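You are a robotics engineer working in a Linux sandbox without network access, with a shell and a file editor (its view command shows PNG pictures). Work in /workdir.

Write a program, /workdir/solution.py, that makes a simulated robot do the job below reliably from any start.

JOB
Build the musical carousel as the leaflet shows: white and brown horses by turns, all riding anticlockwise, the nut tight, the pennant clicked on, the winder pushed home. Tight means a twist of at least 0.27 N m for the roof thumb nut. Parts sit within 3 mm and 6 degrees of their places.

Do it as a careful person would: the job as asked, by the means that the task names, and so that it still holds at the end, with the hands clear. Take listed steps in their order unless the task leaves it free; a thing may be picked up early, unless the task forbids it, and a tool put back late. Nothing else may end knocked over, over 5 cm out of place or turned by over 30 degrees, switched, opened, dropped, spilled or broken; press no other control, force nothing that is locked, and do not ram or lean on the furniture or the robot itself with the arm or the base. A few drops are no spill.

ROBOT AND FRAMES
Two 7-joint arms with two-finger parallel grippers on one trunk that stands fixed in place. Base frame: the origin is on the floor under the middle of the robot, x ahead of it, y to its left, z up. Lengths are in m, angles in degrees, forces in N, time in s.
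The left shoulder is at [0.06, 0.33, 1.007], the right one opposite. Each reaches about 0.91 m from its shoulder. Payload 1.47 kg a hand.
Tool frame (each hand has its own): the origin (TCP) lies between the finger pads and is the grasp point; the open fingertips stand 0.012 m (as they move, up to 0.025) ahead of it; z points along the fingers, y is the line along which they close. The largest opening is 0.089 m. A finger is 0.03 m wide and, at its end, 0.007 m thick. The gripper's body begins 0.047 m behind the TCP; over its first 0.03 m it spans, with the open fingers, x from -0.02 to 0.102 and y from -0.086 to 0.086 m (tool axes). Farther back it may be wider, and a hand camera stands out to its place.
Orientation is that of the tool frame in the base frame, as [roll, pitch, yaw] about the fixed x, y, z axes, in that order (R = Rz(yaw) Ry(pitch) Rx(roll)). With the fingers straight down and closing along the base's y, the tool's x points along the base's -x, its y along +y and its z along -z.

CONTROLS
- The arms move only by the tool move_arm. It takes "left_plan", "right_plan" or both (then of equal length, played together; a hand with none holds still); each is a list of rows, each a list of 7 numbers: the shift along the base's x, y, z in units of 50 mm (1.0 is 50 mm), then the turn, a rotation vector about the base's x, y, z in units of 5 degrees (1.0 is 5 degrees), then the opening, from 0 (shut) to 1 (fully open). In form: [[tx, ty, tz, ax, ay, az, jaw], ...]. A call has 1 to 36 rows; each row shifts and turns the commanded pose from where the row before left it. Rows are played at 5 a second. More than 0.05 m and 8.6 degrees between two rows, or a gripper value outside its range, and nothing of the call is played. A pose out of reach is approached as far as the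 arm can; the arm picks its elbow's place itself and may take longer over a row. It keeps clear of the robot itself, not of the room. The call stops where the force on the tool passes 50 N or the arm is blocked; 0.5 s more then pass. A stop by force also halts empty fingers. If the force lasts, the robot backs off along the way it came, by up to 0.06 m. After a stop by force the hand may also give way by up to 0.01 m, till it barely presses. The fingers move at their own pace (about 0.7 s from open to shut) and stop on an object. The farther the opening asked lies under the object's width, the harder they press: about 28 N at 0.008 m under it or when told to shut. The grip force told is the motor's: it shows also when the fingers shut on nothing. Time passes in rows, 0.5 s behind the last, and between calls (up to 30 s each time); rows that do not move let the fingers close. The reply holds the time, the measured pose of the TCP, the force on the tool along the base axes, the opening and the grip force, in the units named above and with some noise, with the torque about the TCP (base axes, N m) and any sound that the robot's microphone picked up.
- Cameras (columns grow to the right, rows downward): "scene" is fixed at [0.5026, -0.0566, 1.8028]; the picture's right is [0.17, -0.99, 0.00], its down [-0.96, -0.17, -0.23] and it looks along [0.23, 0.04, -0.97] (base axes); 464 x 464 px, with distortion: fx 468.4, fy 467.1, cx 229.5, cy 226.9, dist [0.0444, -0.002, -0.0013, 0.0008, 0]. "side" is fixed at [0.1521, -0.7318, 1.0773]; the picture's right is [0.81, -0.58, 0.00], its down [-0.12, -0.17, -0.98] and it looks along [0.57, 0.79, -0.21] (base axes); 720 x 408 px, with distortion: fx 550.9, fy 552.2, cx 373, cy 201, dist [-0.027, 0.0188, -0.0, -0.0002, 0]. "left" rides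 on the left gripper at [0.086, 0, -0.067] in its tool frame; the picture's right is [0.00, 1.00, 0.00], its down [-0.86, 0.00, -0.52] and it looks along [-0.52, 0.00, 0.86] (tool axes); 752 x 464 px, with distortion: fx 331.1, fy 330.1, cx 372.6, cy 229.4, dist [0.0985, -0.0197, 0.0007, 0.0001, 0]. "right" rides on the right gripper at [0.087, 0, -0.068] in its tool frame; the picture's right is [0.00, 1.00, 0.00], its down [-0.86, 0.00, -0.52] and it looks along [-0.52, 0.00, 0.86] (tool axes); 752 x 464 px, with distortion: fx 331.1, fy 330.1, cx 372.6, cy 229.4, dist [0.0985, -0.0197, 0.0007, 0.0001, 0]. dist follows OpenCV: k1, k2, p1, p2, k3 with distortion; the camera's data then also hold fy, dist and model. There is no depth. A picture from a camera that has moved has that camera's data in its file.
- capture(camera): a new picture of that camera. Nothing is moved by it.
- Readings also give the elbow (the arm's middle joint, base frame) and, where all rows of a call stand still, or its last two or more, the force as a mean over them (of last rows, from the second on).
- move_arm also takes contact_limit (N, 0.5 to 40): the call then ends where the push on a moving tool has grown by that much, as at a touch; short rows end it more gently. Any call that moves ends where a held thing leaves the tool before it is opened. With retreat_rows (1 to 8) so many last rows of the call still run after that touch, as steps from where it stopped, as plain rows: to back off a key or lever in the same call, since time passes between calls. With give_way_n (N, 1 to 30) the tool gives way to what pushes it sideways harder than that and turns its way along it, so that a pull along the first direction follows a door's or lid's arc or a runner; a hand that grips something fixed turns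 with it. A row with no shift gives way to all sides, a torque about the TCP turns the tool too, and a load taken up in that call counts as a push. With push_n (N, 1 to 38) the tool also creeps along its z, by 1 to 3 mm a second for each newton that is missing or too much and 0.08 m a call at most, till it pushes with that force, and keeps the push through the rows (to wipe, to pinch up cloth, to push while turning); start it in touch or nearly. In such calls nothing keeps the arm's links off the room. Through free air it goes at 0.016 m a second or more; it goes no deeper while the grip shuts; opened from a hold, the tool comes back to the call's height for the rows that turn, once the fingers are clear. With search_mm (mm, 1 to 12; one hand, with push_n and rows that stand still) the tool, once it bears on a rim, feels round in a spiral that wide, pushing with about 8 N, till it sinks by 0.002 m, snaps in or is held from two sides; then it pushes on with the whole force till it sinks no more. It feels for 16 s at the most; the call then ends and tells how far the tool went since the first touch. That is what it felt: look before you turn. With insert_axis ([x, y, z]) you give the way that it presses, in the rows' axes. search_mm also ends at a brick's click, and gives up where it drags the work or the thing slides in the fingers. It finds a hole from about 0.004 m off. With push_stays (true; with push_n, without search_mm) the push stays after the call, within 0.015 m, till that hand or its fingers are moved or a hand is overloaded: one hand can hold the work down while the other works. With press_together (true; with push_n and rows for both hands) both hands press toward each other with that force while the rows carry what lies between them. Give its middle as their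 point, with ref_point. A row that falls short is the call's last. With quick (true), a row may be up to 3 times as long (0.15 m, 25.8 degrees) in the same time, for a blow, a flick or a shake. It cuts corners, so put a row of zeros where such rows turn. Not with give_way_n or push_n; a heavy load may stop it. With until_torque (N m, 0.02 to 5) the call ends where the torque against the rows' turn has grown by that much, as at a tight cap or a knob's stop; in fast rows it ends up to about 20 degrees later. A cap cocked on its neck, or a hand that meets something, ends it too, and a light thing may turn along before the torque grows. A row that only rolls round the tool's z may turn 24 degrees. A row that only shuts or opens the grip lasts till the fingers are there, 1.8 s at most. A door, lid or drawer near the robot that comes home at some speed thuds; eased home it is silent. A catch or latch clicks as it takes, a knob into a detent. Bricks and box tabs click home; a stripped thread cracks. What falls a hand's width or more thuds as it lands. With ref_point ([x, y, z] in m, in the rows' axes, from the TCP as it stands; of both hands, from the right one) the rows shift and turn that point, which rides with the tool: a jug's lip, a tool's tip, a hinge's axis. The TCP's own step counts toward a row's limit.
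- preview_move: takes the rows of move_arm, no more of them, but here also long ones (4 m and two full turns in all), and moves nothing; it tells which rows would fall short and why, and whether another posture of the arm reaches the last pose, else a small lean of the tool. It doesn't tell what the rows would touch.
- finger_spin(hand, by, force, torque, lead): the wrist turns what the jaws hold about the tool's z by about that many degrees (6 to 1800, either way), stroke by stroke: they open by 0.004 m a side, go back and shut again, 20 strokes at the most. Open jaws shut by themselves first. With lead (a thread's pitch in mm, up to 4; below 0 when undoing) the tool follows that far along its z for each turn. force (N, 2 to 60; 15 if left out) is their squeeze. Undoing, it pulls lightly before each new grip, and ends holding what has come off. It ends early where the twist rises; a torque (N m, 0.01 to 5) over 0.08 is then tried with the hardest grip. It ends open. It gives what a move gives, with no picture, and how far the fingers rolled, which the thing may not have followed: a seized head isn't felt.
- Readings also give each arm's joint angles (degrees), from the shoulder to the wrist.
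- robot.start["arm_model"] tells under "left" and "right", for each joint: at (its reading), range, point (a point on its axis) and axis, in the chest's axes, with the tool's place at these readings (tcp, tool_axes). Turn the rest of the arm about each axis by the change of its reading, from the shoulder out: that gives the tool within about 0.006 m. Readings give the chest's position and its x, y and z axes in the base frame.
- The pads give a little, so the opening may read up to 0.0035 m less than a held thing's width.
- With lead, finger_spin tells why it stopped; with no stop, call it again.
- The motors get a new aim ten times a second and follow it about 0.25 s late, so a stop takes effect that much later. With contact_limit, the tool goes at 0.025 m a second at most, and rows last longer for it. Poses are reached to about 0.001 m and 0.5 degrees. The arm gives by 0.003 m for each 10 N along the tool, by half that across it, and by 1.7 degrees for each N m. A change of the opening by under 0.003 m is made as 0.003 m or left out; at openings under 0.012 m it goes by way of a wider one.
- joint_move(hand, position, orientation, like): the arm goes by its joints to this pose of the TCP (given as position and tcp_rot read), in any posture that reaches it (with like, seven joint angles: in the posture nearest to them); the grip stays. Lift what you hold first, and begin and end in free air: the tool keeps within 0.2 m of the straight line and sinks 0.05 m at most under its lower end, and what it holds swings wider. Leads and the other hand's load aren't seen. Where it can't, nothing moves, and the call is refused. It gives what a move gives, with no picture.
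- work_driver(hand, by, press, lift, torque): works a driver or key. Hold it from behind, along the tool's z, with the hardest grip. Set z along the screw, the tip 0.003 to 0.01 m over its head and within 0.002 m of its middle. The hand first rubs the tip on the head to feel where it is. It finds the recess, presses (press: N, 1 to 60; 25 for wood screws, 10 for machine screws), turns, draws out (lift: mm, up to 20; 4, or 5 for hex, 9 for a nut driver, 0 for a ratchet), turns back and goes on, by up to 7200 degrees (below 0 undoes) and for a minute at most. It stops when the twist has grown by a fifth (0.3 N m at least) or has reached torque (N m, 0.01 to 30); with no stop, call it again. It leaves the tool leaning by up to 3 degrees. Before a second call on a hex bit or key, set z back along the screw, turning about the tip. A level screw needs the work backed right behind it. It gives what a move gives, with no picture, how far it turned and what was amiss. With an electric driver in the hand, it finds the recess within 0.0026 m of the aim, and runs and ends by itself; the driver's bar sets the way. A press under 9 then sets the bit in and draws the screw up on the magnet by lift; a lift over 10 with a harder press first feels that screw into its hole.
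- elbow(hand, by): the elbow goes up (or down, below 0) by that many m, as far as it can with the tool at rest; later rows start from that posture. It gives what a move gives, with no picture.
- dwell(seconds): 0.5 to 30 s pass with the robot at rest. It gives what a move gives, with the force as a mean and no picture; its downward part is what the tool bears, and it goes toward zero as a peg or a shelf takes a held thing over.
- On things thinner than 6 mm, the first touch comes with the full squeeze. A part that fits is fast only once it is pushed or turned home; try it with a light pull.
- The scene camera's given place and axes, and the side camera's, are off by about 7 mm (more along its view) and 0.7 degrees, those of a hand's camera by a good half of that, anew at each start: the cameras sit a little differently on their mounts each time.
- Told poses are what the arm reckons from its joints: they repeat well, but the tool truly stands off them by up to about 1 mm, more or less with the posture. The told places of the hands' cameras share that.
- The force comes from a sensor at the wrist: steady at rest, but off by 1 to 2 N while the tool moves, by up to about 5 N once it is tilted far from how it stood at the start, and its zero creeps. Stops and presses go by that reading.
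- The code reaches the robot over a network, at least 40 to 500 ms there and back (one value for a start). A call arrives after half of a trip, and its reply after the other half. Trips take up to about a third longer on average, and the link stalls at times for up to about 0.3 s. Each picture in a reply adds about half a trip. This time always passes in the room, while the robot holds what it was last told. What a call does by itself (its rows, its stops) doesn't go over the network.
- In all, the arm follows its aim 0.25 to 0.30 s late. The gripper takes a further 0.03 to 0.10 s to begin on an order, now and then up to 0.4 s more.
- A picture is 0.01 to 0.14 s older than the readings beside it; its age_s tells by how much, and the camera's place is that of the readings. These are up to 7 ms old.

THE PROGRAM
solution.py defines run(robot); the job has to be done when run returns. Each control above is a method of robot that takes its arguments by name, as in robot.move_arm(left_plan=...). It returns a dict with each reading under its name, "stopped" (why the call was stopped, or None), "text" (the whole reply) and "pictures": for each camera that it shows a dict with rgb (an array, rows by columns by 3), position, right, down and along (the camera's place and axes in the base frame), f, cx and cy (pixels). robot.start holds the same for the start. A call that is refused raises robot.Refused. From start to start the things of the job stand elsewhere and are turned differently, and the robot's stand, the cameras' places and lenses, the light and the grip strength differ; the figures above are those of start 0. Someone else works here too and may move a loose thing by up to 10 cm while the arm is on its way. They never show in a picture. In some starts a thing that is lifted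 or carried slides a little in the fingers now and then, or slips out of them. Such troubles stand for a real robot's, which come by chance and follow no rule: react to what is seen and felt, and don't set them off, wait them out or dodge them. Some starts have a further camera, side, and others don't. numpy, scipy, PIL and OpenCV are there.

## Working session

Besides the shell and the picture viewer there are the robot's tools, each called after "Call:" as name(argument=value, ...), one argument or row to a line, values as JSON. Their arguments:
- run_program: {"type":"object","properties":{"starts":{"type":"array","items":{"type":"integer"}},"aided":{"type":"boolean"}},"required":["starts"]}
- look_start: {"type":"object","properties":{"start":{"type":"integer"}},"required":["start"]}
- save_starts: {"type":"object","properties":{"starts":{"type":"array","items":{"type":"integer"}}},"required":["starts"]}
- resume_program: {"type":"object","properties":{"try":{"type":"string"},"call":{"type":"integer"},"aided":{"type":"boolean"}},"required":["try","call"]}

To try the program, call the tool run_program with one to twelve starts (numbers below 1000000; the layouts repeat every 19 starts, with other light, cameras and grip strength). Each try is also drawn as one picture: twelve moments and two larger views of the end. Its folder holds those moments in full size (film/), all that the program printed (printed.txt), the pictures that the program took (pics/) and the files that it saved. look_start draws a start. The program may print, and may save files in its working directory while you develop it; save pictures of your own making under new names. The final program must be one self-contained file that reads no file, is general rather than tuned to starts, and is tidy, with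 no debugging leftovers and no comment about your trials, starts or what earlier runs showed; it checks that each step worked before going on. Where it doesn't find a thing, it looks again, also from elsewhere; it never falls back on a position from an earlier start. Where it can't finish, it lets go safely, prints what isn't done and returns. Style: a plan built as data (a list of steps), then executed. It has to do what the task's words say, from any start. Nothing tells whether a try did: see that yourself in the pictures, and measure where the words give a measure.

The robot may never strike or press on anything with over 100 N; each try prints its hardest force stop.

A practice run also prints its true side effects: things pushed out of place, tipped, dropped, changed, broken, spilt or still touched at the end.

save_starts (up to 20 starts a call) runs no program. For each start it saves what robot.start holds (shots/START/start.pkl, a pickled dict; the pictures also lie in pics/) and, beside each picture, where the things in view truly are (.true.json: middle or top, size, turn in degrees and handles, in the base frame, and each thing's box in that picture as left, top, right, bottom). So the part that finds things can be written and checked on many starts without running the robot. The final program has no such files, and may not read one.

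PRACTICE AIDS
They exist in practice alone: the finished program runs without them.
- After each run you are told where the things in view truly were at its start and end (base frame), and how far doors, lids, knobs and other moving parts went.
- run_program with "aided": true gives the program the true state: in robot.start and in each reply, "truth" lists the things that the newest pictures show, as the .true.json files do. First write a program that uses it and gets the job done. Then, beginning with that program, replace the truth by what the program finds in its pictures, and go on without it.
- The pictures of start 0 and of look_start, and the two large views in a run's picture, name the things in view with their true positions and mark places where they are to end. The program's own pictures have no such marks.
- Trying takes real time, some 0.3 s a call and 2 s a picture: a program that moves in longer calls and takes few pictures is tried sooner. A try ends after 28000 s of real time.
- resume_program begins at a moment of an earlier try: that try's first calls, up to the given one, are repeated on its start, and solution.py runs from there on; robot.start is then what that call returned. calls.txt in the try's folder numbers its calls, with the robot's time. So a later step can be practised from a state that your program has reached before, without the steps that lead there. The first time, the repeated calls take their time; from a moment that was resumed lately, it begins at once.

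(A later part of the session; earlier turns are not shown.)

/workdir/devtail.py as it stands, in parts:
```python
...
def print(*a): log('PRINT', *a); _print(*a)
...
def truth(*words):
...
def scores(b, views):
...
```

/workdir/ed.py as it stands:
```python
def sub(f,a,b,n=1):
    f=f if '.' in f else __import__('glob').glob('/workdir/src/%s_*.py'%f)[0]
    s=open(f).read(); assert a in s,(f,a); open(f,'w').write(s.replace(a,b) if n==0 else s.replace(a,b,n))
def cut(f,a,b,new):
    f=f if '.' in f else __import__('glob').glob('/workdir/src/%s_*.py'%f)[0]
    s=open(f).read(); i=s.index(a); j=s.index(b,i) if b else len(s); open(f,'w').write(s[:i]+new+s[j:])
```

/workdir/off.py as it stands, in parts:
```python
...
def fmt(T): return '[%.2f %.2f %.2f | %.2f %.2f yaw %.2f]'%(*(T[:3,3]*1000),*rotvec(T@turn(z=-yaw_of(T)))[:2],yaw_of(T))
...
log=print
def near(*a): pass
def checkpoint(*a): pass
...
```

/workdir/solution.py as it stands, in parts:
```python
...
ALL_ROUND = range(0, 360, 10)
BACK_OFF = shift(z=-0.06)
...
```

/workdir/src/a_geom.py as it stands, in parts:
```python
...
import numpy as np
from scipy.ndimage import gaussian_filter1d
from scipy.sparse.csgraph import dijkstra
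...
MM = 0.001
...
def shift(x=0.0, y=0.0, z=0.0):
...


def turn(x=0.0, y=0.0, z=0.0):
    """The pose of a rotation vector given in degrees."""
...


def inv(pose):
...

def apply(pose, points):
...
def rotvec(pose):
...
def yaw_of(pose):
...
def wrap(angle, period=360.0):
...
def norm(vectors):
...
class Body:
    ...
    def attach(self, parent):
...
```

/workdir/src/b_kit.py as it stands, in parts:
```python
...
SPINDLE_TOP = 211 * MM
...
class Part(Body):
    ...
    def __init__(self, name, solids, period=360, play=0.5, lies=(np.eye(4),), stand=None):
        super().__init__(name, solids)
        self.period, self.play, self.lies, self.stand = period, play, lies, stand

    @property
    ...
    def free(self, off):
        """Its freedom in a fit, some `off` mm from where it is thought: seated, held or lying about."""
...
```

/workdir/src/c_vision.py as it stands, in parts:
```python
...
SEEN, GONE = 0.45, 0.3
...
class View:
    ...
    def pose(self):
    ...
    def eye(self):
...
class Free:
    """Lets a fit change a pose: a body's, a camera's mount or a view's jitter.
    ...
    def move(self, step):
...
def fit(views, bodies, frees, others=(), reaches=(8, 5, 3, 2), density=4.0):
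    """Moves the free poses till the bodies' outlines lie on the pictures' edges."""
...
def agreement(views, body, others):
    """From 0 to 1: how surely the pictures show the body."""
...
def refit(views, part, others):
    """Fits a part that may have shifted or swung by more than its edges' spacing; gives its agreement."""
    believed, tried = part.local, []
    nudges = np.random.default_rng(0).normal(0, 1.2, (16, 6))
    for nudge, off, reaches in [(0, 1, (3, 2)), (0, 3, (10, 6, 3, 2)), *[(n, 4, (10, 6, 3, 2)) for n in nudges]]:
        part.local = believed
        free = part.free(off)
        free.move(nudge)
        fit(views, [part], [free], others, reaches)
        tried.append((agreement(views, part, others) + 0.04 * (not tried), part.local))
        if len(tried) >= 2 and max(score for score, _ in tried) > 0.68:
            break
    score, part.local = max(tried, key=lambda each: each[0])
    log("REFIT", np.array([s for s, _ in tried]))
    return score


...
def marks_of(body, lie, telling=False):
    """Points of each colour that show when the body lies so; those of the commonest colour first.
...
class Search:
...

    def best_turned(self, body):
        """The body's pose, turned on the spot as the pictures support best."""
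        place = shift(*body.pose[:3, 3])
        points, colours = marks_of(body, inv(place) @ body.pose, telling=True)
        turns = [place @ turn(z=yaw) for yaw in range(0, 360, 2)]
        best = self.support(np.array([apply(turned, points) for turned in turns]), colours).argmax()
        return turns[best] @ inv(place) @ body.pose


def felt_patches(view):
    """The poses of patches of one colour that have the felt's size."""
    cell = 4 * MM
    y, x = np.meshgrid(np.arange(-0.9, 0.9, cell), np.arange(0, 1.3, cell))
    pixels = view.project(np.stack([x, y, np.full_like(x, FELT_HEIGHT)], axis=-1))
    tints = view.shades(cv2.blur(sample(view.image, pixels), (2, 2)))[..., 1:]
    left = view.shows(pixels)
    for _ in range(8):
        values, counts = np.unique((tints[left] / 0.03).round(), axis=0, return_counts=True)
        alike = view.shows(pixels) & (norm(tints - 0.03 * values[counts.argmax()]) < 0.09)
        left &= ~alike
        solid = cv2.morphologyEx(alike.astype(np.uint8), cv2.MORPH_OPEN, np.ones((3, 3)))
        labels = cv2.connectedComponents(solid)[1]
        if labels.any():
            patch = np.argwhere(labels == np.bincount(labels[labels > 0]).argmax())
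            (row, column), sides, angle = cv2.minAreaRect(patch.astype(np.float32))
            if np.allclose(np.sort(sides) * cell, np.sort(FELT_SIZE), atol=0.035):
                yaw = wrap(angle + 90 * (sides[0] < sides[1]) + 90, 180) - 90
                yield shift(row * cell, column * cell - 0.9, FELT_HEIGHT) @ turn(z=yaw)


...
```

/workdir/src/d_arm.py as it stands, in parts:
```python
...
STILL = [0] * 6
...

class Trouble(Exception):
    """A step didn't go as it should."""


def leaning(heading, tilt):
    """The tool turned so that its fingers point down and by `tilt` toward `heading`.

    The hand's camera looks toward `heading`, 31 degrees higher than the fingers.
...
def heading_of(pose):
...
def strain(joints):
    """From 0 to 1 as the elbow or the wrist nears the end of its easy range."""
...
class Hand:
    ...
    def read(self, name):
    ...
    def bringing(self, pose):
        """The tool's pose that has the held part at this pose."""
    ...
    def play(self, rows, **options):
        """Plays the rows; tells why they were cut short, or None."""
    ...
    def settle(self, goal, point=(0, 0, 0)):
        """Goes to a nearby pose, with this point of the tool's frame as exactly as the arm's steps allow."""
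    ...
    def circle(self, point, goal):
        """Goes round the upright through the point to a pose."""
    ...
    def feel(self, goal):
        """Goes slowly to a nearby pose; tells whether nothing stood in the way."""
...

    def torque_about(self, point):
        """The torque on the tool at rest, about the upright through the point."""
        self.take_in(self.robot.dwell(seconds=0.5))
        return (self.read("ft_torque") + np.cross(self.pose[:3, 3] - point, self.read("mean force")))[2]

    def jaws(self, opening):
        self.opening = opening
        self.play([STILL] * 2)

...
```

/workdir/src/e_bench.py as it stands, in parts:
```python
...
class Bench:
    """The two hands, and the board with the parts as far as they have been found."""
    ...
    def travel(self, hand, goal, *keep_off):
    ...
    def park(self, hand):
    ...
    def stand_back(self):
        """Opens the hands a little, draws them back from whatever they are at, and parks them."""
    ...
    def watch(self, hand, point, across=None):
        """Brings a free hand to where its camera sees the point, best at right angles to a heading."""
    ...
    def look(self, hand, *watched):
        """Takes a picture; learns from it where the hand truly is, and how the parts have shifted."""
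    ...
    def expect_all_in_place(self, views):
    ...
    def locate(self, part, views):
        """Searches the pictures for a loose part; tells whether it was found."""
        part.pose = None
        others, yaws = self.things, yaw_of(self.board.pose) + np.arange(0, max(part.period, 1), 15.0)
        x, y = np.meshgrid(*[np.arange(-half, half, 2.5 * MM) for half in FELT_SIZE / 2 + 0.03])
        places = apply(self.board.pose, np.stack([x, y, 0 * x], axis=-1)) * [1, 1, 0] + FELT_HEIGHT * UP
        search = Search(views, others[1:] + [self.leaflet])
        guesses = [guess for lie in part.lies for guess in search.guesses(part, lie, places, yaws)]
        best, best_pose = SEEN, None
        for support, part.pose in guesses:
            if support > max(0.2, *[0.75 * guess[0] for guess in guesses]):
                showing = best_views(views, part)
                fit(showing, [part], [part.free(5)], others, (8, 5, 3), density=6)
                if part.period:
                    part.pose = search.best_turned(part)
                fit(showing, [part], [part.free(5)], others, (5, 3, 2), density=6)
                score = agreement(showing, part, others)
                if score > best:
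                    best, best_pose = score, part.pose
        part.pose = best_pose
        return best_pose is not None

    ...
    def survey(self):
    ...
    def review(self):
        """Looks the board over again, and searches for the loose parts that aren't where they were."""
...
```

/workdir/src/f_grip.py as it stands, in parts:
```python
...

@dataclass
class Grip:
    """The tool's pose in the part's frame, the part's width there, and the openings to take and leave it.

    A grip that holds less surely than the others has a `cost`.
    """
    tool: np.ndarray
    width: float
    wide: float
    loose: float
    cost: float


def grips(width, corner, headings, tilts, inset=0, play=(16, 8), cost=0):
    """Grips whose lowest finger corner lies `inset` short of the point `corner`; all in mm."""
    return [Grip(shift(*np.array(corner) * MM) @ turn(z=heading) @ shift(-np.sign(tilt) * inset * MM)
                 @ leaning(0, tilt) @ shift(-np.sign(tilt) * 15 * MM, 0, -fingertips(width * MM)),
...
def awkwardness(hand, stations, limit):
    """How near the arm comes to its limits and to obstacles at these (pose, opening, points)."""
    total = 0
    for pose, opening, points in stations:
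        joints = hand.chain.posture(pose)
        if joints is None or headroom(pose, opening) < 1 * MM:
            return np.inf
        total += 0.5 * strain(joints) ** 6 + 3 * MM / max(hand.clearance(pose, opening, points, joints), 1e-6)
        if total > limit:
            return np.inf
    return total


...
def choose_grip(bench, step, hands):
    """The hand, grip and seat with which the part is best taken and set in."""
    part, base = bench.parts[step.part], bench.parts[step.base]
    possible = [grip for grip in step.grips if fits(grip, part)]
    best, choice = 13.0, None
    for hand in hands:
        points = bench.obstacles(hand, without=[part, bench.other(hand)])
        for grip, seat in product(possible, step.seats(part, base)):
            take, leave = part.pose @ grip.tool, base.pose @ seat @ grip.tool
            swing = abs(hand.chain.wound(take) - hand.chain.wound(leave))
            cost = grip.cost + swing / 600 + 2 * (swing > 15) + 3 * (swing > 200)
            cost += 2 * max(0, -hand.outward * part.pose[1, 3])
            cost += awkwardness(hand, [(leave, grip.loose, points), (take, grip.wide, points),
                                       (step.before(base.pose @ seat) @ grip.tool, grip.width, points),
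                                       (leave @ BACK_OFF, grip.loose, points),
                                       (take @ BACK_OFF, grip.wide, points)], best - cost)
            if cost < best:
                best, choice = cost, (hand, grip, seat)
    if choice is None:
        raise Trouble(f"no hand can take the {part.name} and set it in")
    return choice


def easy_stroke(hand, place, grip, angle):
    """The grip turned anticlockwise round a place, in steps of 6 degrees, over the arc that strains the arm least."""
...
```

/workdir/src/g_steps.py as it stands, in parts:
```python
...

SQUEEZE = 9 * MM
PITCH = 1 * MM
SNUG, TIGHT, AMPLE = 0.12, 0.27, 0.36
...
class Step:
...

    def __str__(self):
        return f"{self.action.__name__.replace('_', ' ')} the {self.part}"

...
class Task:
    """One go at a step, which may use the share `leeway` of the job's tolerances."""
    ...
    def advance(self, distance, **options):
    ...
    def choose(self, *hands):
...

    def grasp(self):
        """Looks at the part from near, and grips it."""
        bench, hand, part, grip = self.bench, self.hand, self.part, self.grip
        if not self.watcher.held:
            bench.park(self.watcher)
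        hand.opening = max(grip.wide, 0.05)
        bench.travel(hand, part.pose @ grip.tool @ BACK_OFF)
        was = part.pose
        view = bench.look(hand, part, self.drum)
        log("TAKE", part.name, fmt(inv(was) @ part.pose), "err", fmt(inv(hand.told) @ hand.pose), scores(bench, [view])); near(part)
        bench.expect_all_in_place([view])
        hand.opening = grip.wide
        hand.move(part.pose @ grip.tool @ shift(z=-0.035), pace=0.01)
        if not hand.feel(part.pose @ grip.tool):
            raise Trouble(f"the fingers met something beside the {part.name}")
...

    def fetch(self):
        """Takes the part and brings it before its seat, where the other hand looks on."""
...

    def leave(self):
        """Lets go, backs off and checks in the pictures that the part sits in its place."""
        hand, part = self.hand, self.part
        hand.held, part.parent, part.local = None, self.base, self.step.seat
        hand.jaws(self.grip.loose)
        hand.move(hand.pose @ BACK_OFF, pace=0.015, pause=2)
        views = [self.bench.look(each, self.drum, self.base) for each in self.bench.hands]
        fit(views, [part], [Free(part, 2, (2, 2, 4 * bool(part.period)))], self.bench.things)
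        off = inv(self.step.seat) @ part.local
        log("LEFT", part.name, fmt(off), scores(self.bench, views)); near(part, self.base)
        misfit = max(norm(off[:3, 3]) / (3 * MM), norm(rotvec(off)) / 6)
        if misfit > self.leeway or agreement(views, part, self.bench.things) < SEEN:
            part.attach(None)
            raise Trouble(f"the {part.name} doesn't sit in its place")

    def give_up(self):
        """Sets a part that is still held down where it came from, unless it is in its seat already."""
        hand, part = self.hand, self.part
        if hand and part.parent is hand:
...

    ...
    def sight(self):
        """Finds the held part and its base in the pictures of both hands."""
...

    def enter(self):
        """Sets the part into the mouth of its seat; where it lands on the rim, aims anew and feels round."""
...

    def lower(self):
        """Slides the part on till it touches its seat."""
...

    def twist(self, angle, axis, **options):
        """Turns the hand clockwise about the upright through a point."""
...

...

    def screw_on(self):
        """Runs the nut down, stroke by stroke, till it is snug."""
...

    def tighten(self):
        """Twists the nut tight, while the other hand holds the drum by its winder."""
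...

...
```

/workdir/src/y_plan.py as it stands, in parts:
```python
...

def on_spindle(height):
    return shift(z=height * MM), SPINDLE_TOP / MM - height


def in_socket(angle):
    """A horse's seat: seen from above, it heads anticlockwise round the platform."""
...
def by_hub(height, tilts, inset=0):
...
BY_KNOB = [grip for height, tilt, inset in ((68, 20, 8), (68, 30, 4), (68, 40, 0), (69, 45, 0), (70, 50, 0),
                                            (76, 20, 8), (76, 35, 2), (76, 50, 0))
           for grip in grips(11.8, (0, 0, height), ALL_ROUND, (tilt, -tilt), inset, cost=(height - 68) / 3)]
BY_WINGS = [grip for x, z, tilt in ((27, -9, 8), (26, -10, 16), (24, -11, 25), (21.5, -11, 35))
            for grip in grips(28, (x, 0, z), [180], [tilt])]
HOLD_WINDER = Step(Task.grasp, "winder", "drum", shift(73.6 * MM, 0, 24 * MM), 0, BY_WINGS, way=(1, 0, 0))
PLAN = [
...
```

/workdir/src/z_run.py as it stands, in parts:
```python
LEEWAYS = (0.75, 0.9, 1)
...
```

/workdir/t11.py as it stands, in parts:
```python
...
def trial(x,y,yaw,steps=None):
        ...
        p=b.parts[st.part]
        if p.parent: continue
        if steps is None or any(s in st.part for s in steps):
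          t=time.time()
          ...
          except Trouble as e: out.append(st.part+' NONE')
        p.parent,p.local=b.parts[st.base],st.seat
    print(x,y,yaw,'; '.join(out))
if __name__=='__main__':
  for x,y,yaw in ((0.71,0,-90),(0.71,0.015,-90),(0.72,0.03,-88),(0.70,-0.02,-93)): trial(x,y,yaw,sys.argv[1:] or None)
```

View /workdir/v/a.png

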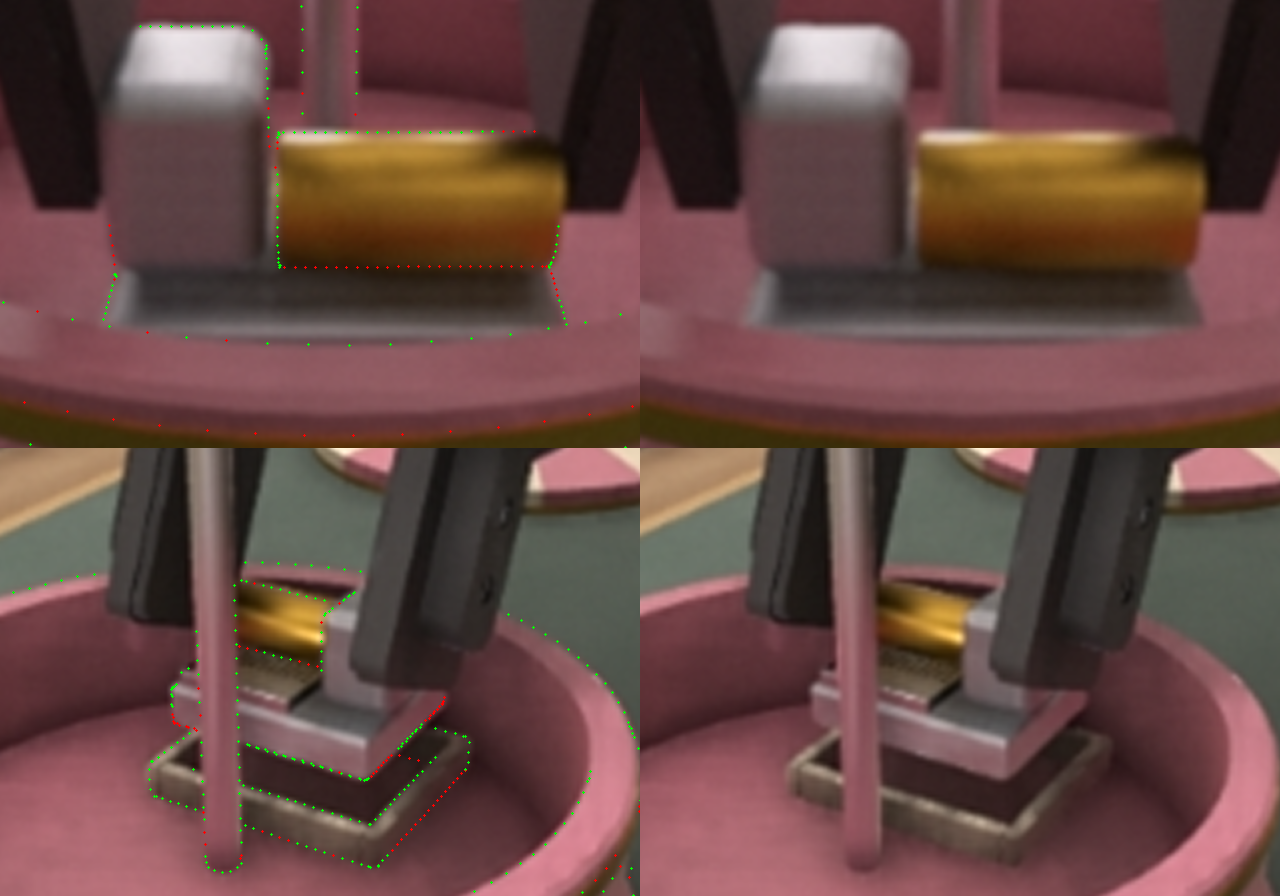

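```bash
cd /workdir && cp -r src old/src_030 && python - <<'E'
from ed import *
# vision
cut('c','    def best_turned','def felt_patches','''    def likely_turns(self, body):
        """The body's pose, turned on the spot in the few ways that the pictures support best."""
        if not body.period:
            return [body.pose]
        place = shift(*body.pose[:3, 3])
        points, colours = marks_of(body, inv(place) @ body.pose, telling=True)
        turns = np.array([place @ turn(z=yaw) for yaw in range(0, body.period, 2)])
        support = self.support(np.array([apply(turned, points) for turned in turns]), colours)
        peaks = (support == maximum_filter1d(support, 21, mode="wrap")) & (support > 0.88 * support.max())
        return turns[peaks][np.argsort(-support[peaks])[:3]] @ inv(place) @ body.pose


''')
sub('a','from scipy.ndimage import gaussian_filter1d','from scipy.ndimage import gaussian_filter1d, maximum_filter1d')
sub('e','''                if part.period:
                    part.pose = search.best_turned(part)
                fit(showing, [part], [part.free(5)], others, (5, 3, 2), density=6)
                score = agreement(showing, part, others)
                if score > best:
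                    best, best_pose = score, part.pose
''','''                for part.pose in search.likely_turns(part):
                    fit(showing, [part], [part.free(5)], others, (5, 3, 2), density=6)
                    score = agreement(showing, part, others)
                    if score > best:
                        best, best_pose = score, part.pose
''')
sub('c','''    nudges = np.random.default_rng(0).normal(0, 1.2, (16, 6))
''','''    nudges = [*np.random.default_rng(0).normal(0, 1.2, (14, 6)), *np.outer((-8, -6, -4, -2, 2, 4, 6, 8), np.eye(6)[5])]
''')
sub('f','0.5 * strain(joints) ** 6','strain(joints) ** 12')
sub('f','''            cost += awkwardness(hand, [(leave, grip.loose, points), (take, grip.wide, points),
                                       (step.before(base.pose @ seat) @ grip.tool, grip.width, points),
                                       (leave @ BACK_OFF, grip.loose, points),
                                       (take @ BACK_OFF, grip.wide, points)], best - cost)
''','''            stations = [(leave, grip.loose, points), (take, grip.wide, points),
                        (step.before(base.pose @ seat) @ grip.tool, grip.width, points),
                        (leave @ BACK_OFF, grip.loose, points), (take @ BACK_OFF, grip.wide, points)]
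            stations += [(base.pose @ turn(z=yaw) @ seat @ grip.tool @ back, grip.loose, points[:0])
                         for yaw in range(step.wheel, 0, -45) for back in (np.eye(4), BACK_OFF)]
            cost += awkwardness(hand, stations, best - cost)
''')
sub('d','''class Trouble(Exception):
    """A step didn't go as it should."""
''','''class Trouble(Exception):
    """A step didn't go as it should."""


class Shortfall(Trouble):
    """A step was done, but not well enough; nothing has gone astray."""
''')
cut('d','    def torque_about','    def jaws','''    def torque_about(self, point):
        """The torque on the tool about the upright through the point."""
        return (self.read("ft_torque") + np.cross(self.pose[:3, 3] - point, self.read("force")))[2]

''')
cut('g','@dataclass\nclass Step','    def __str__','''@dataclass
class Step:
    """An action on a part.  Its seat is a pose in the base's frame, entered for `depth` mm against `way`.

    Once it sits, the base is turned on by `wheel` degrees.
    """
    action: Callable
    part: str
    base: str
    seat: np.ndarray
    depth: float
    grips: list
    way: tuple = (0, 0, 1)
    wheel: int = 0

''')
cut('g','    def grasp(self):','    def fetch','''    def reach(self):
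        """Looks at the part from near, and brings the open fingers round it."""
        bench, hand, part, grip = self.bench, self.hand, self.part, self.grip
        hand.opening = max(grip.wide, 0.05)
        bench.travel(hand, part.pose @ grip.tool @ BACK_OFF)
        was = part.pose
        view = bench.look(hand, part, self.drum)
        log("TAKE", part.name, fmt(inv(was) @ part.pose), "err", fmt(inv(hand.told) @ hand.pose), scores(bench, [view])); near(part)
        bench.expect_all_in_place([view])
        hand.opening = grip.wide
        hand.move(part.pose @ grip.tool @ shift(z=-0.035), pace=0.01)
        if not hand.feel(part.pose @ grip.tool):
            raise Trouble(f"the fingers met something beside the {part.name}")
        hand.settle(part.pose @ grip.tool)

    def grasp(self):
        hand, part, grip = self.hand, self.part, self.grip
        if not self.watcher.held:
            self.bench.park(self.watcher)
        self.reach()
        hand.jaws(0)
        if not -4 * MM < hand.width - grip.width < 2.5 * MM:
            raise Trouble(f"the fingers didn't get hold of the {part.name}")
        hand.held, hand.gripped = part, hand.width

''')
cut('g','    def leave(self):','    def give_up','''    def leave(self):
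        """Lets go, backs off and checks in the pictures that the part sits in its place."""
        hand, part = self.hand, self.part
        hand.held, part.parent, part.local = None, self.base, self.step.seat
        hand.jaws(self.grip.loose)
        hand.move(hand.pose @ BACK_OFF, pace=0.015, pause=2)
        views = [self.bench.look(each, self.drum, self.base) for each in self.bench.hands]
        for _ in range(2):
            fit(views, [part], [Free(part, 2, (2, 2, 4 * bool(part.period)))], self.bench.things, (6, 3, 2))
        off = inv(self.step.seat) @ part.local
        log("LEFT", part.name, fmt(off), scores(self.bench, views)); near(part, self.base)
        if agreement(views, part, self.bench.things) < SEEN:
            part.attach(None)
            raise Trouble(f"the {part.name} isn't to be seen in its place")
        if max(norm(off[:3, 3]) / (3 * MM), norm(rotvec(off)) / 6) > self.leeway:
            raise Shortfall(f"the {part.name} sits {norm(off[:3, 3]) / MM:.1f} mm and {norm(rotvec(off)):.0f} degrees off")

''')
cut('g','    def enter(self):','    def lower','''    def line_up(self):
        """Brings the part right before the mouth of its seat, or square with it if it is in already."""
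        self.sight()
        gap = self.to_go / MM - self.step.depth if self.entered else 2.5
        self.hand.settle(self.hand.bringing(self.step.before(self.goal, gap)), self.part.local[:3, 3])

    def enter(self):
        """Sets the part into the mouth of its seat; where it lands on the rim, aims anew and feels round."""
        for tries in range(1, 10):
            self.line_up()
            if not self.entered:
                self.advance(9 * MM, pace=0.0015, contact_limit=1.5, pause=1)
            log("PECK", fmt(inv(self.goal) @ self.part.pose))
            for _ in range(3):
                if not self.entered:
                    self.advance(1.3 * MM, pace=0.0007)
                    log("COAX", fmt(inv(self.goal) @ self.part.pose), self.hand.read("force"))
            if tries % 3 == 0 and not self.entered:
                self.hand.play([STILL] * 2, push_n=2, search_mm=3, insert_axis=(-self.way).tolist())
                log("SEARCH", fmt(inv(self.goal) @ self.part.pose))
            if self.entered:
                return
            self.withdraw()
        raise Trouble(f"the {self.part.name} doesn't find its way in")

    def withdraw(self):
        for pause in (0, 2):
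            self.advance(self.to_go - (self.step.depth + 6) * MM, pace=0.005, pause=pause)

''')
cut('g','    def twist(self','    def screw_on','''    def twist(self, angle, axis, spin=8.0, pause=3, **options):
        """Turns the hand clockwise about the upright through a point."""
        count = int(np.ceil(abs(angle) / spin))
        return self.hand.play([[0, 0, 0, 0, 0, -angle / count / 5]] * count + [STILL] * pause,
                              ref_point=(axis - self.hand.pose[:3, 3]).tolist(), **options)

    # ------------------------------------------------------------ the actions

    def set_in(self):
        self.fetch()
        self.enter()
        self.lower()
        self.leave()

    def push_home(self):
        """Slides the winder in by small steps, till the light drum gives way with it."""
        self.fetch()
        for _ in range(4):
            self.line_up()
            while self.to_go > -0.7 * MM:
                before, stride = self.to_go, np.clip(self.to_go + MM, 2 * MM, 3.5 * MM)
                self.advance(stride, pace=0.0009, pause=1)
                self.bench.look(self.watcher, self.drum)
                log("AT", fmt(inv(self.goal) @ self.part.pose), fmt(self.drum.pose))
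                if before - self.to_go < stride / 4:
                    break
            if self.to_go < 1.5 * MM:
                return self.leave()
            self.withdraw()
        raise Trouble("the winder doesn't find its way in")

    def mount(self):
        """Sets a horse in, and by it turns the platform on, and square with the drum."""
        self.fetch()
        self.enter()
        self.lower()
        platform = self.base
        platform.wheeled = max(platform.wheeled, self.step.wheel)
        angle = wrap(platform.wheeled - 90 - yaw_of(platform.local))
        log("ASKEW", angle)
        if abs(angle) > 1.5:
            count = int(abs(angle) / 31) + 1
            for _ in range(count):
                self.twist(-angle / count, platform.pose[:3, 3], spin=2.5, pause=1)
                platform.local = platform.local @ turn(z=angle / count)
                log("WHEEL", fmt(inv(self.goal) @ self.part.pose), self.hand.read("force"))
        self.leave()

''')
cut('g','    def tighten(self):',None,'''    def wring(self, axis):
        """Twists the nut by small steps, till the fingers have slipped by one of its flats; gives the torque."""
        hand, idle, twists = self.hand, [], [0]
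        for _ in range(4):
            hand.play([STILL])
            idle.append(hand.torque_about(axis))
        hand.jaws(0)
        while len(twists) <= 14 and np.mean(twists[-2:]) < AMPLE:
            self.twist(3, axis, pause=0)
            twists.append(hand.torque_about(axis) - np.mean(idle))
        log("TWISTS", np.array(twists), hand.read("grip_force"))
        self.twist(-2, axis, pause=0)
        hand.jaws(self.grip.wide)
        return np.convolve(twists, (0.5, 0.5)).max()

    def tighten(self):
        """Twists the nut tight, while the other hand holds the drum by its winder."""
        steady, nut, peak = Task(self.bench, HOLD_WINDER), self.part, 0
        steady.choose(*self.bench.hands)
        self.choose(steady.watcher)
        hand = self.hand
        self.grip = replace(self.grip, tool=easy_stroke(hand, nut.pose, self.grip, 42)[-1])
        steady.grasp()
        self.reach()
        axis = nut.pose[:3, 3]
        for g in [self.grip] + [grips(23.5, (0, 0, z), [0], [t], i)[0] for t, i, z in ((-60, -4, -2), (-40, 2, 1), (-75, -16, -6), (-60, -10, 1))]:
            hand.circle(axis, nut.pose @ self.grip.tool)
            hand.move(nut.pose @ turn(z=heading_of(self.grip.tool) - heading_of(g.tool)) @ g.tool, spin=4, pause=1); hand.settle(nut.pose @ turn(z=heading_of(self.grip.tool) - heading_of(g.tool)) @ g.tool)
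            peak = max(peak, self.wring(axis))
            self.bench.look(hand, self.drum); truth("nut", "l drum", "l roof"); axis = nut.pose[:3, 3]
        hand.circle(axis, nut.pose @ self.grip.tool)
        with suppress(Shortfall):
            self.leave()
        with suppress(Shortfall):
            steady.advance(3 * MM, pace=0.001, contact_limit=2.5, pause=1)
            steady.leave()
        if peak < TIGHT:
            print(f"the fingers slip on the nut at {peak:.2f} N m")

    def click_on(self):
        """Presses on the pennant's shoulder, harder each time, till it is heard to snap on."""
        self.choose(*self.bench.hands)
        self.bench.park(self.watcher)
        self.reach()
        hand = self.hand
        hand.jaws(self.grip.width)
        self.advance(6 * MM, pace=0.0015, contact_limit=2, pause=1)
        for force in (15, 27, 38, 38):
            hand.play([STILL] * 10, push_n=force, insert_axis=[0, 0, -1])
            heard = hand.reply.get("heard", "")
            log("PRESS", force, heard); hand.look(); truth("pennant", "l drum")
            if heard:
                break
        hand.move(shift(z=0.004 + force * 0.7 * MM) @ hand.pose, pace=0.01, pause=1)
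        hand.move(self.part.pose @ self.grip.tool, pace=0.005, contact_limit=2)
        self.leave()
        if not heard:
            raise Shortfall("the pennant doesn't click")

    def level(self):
        """Touches the winder's wings from above with both fingers, which lays them level and keeps it home."""
        self.choose(*self.bench.hands)
        self.part.local = self.seat
        self.bench.park(self.watcher)
        self.reach()
        self.bench.watch(self.watcher, self.part.pose[:3, 3], heading_of(self.hand.pose))
        above = self.hand.pose
        self.hand.move(shift(z=-7 * MM) @ above, pace=0.001, contact_limit=1.5, pause=1)
        log("LEVEL", fmt(inv(above) @ self.hand.pose), self.hand.read("force"))
        self.hand.move(above, pace=0.002)
        self.leave()
''')
sub('g','SQUEEZE = 9 * MM\n','')
sub('b','self.period, self.play, self.lies, self.stand = period, play, lies, stand','self.period, self.play, self.lies, self.stand = period, play, lies, stand\n        self.wheeled = 0')
cut('y','HOLD_WINDER =',None,'''IN_BUSH = shift(73.6 * MM, 0, 24 * MM)
HOLD_WINDER = Step(Task.grasp, "winder", "drum", IN_BUSH, 0, BY_WINGS, way=(1, 0, 0))
PLAN = [
    Step(Task.set_in, "movement", "drum", shift(29.6 * MM, 0, 12 * MM), 7,
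         grips(39.5, (3, 0, 11), (0, 180), (20, 25, 30, 35), play=(14, 5))),
    Step(Task.push_home, "winder", "drum", IN_BUSH, 18, BY_WINGS, way=(1, 0, 0)),
    Step(Task.set_in, "cover", "drum", *on_spindle(40), by_hub(5.7, [40])),
    Step(Task.set_in, "platform", "drum", *on_spindle(55, yaw=-90), by_hub(6.5, [40])),
    Step(Task.mount, "first brown horse", "platform", *in_socket(90), BY_KNOB),
    Step(Task.mount, "first white horse", "platform", *in_socket(0), BY_KNOB, wheel=90),
    Step(Task.mount, "second white horse", "platform", *in_socket(180), BY_KNOB),
    Step(Task.mount, "second brown horse", "platform", *in_socket(270), BY_KNOB),
    Step(Task.set_in, "column", "drum", *on_spindle(73),
         grips(25.5, (0, 0, 68), range(0, 360, 30), (30, 35, 40), inset=1)),
    Step(Task.set_in, "roof", "drum", *on_spindle(159), by_hub(27, (30, 40), inset=1)),
    Step(Task.screw_on, "nut", "drum", *on_spindle(200), by_hub(2, [-25], inset=6)),
    Step(Task.tighten, "nut", "drum", shift(z=200 * MM), 0, by_hub(-2, [-60], inset=-10)),
    Step(Task.set_in, "pennant", "drum", shift(z=217.3 * MM), 6.7, grips(12.8, (0, 0, 1), ALL_ROUND, (25, 35), inset=2)),
    Step(Task.click_on, "pennant", "drum", shift(z=216 * MM), 0,
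         grips(5, (0, 0, 16.5), (0, 180), (25, 30, 35, 40), play=(12, 12))),
    Step(Task.level, "winder", "drum", IN_BUSH, 0, grips(14, (24, 0, 2.2), [180], [32], play=(0, 0))),
]
''')
sub('y','''def on_spindle(height):
    return shift(z=height * MM), SPINDLE_TOP / MM - height''','''def on_spindle(height, yaw=0):
    return shift(z=height * MM) @ turn(z=yaw), SPINDLE_TOP / MM - height''')
open('src/z_run.py','w').write('''LEEWAYS = (0.75, 0.8, 0.9, 1, 1, 1)


def carry_out(bench, step):
    """Does a step; after a mishap it takes stock and begins the step anew."""
    for tries, leeway in enumerate(LEEWAYS, 1):
        task = Task(bench, step, leeway)
        try:
            return step.action(task)
        except Trouble as trouble:
            checkpoint("trouble")
            with suppress(Trouble):
                task.give_up()
            if tries == len(LEEWAYS):
                raise
            print(f"Once more, since {trouble}.")
            if not isinstance(trouble, Shortfall):
                bench.stand_back()
                bench.review()


def run(robot):
    bench, to_do = Bench(robot), list(PLAN)
    try:
        bench.survey(); bench.left = len(to_do); checkpoint("surveyed")
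        for step in PLAN:
            try:
                carry_out(bench, step)
                to_do = [other for other in to_do if other is not step]; bench.left -= 1; checkpoint("done")
            except Shortfall as shortfall:
                print(f"Going on, though {shortfall}.")
    except (Trouble, robot.Refused) as trouble:
        print(f"Stopped, since {trouble}.")
    print(f"Not done: {', '.join(map(str, to_do))}." if to_do else "The carousel is built.")
    bench.stand_back()
''')
sub('t11.py',"        if p.parent: continue\n","")
sub('t11.py',"        p.parent,p.local=b.parts[st.base],st.seat\n","        p.parent,p.local=b.parts[st.base],st.seat\n        if st.wheel: p.parent.local=p.parent.local@turn(z=st.wheel)\n")
E
python t11.py
```

```text
0.71 0 -90 movement r h180 t25 z11 s0.56 c4.1 (0s); winder r h180 t25 z-11 s0.50 c6.8 (0s); cover l h30 t40 z6 s0.73 c9.1 (0s); platform l h90 t40 z7 s0.69 c6.6 (0s); first bro r h-150 t-20 z68 s0.67 c9.5 (3s); first whi r h-140 t-30 z68 s0.62 c12.1 (4s); second wh r h-20 t-40 z68 s0.54 c12.3 (3s); second br r h40 t40 z68 s0.59 c12.9 (3s); column r h150 t35 z68 s0.79 c8.6 (1s); roof r h-30 t40 z27 s0.72 c13.1 (1s); nut l h-60 t-25 z2 s0.82 c4.6 (0s); nut r h0 t-60 z-2 s0.63 c4.6 (0s); pennant r h170 t35 z1 s0.65 c4.0 (0s); pennant l h0 t40 z16 s0.73 c6.6 (0s); winder r h180 t32 z2 s0.48 c5.1 (0s)
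0.71 0.015 -90 movement r h180 t25 z11 s0.57 c4.1 (0s); winder r h180 t25 z-11 s0.51 c6.8 (0s); cover l h30 t40 z6 s0.72 c9.1 (0s); platform l h90 t40 z7 s0.66 c6.6 (0s); first bro r h-150 t-20 z68 s0.66 c9.5 (3s); first whi r h-140 t-30 z68 s0.70 c12.1 (4s); second wh r h-20 t-40 z68 s0.53 c12.3 (3s); second br r h40 t40 z68 s0.68 c12.9 (3s); column r h150 t35 z68 s0.80 c8.6 (1s); roof r h-30 t40 z27 s0.73 c13.1 (1s); nut l h-60 t-25 z2 s0.73 c4.6 (0s); nut l h180 t-60 z-2 s0.64 c4.6 (0s); pennant r h170 t35 z1 s0.66 c4.0 (0s); pennant l h0 t40 z16 s0.69 c6.6 (0s); winder r h180 t32 z2 s0.49 c5.1 (0s)
0.72 0.03 -88 movement r h180 t25 z11 s0.75 c4.1 (0s); winder r h180 t25 z-11 s0.55 c6.8 (0s); cover l h30 t40 z6 s0.70 c9.1 (0s); platform l h90 t40 z7 s0.66 c6.6 (0s); first bro r h-150 t-20 z68 s0.62 c9.5 (3s); first whi r h-130 t-30 z68 s0.60 c10.2 (4s); second wh r h-20 t-40 z68 s0.62 c12.3 (3s); second br r h160 t40 z68 s0.73 c12.3 (3s); column r h150 t35 z68 s0.81 c9.3 (1s); roof r h-30 t40 z27 s0.74 c13.1 (1s); nut l h-60 t-25 z2 s0.73 c4.5 (0s); nut l h180 t-60 z-2 s0.64 c4.6 (0s); pennant r h170 t35 z1 s0.78 c4.0 (0s); pennant l h0 t40 z16 s0.70 c6.6 (0s); winder r h180 t32 z2 s0.55 c5.1 (0s)
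0.7 -0.02 -93 movement r h180 t25 z11 s0.56 c4.1 (0s); winder NONE; cover l h30 t40 z6 s0.75 c9.1 (0s); platform l h90 t40 z7 s0.72 c6.6 (0s); first bro r h-150 t-20 z68 s0.71 c9.5 (3s); first whi r h-150 t-20 z68 s0.68 c9.5 (4s); second wh r h-20 t-40 z68 s0.54 c12.3 (3s); second br r h40 t40 z68 s0.51 c12.9 (3s); column r h180 t40 z68 s0.74 c12.8 (1s); roof r h-30 t40 z27 s0.74 c13.1 (1s); nut r h-120 t-25 z2 s0.63 c4.6 (0s); nut r h0 t-60 z-2 s0.65 c4.6 (0s); pennant r h170 t35 z1 s0.64 c4.0 (0s); pennant r h180 t35 z16 s0.61 c6.9 (0s); winder r h180 t32 z2 s0.53 c5.1 (0s)
```

```bash
cd /workdir && wc -l src/*.py && cat build.py
```

```text
  249 src/a_geom.py
  108 src/b_kit.py
  374 src/c_vision.py
  296 src/d_arm.py
  198 src/e_bench.py
   84 src/f_grip.py
  342 src/g_steps.py
   43 src/y_plan.py
   35 src/z_run.py
 1729 total
"""build.py                      -> final solution.py
   build.py EXP [RUN CALL]       -> dev build with exp/EXP.py, optionally resuming from runs/RUN*/stateCALL.pkl"""
import sys,glob,base64,zlib
src=''.join(open(f).read()+'\n' for f in sorted(glob.glob('/workdir/src/*.py'))).rstrip()+'\n'
if len(sys.argv)>1:
    src+=open('/workdir/devtail.py').read()
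    if len(sys.argv)>2:
        r=sys.argv[2].split('.'); f=glob.glob('/workdir/runs/%03d_%s/state%04d.pkl'%(int(r[0]),'start'+r[1] if len(r)>1 else '*',int(sys.argv[3])))[0]
        src+='RESUME = pickle.loads(zlib.decompress(base64.b64decode(%r)))\n'%base64.b64encode(zlib.compress(open(f,'rb').read()))
    else: src+='RESUME = None\n'
    src+=open('/workdir/exp/%s.py'%sys.argv[1]).read()
compile(src,'solution.py','exec'); open('/workdir/solution.py','w').write(src); print(src.count('\n'),'lines')
```

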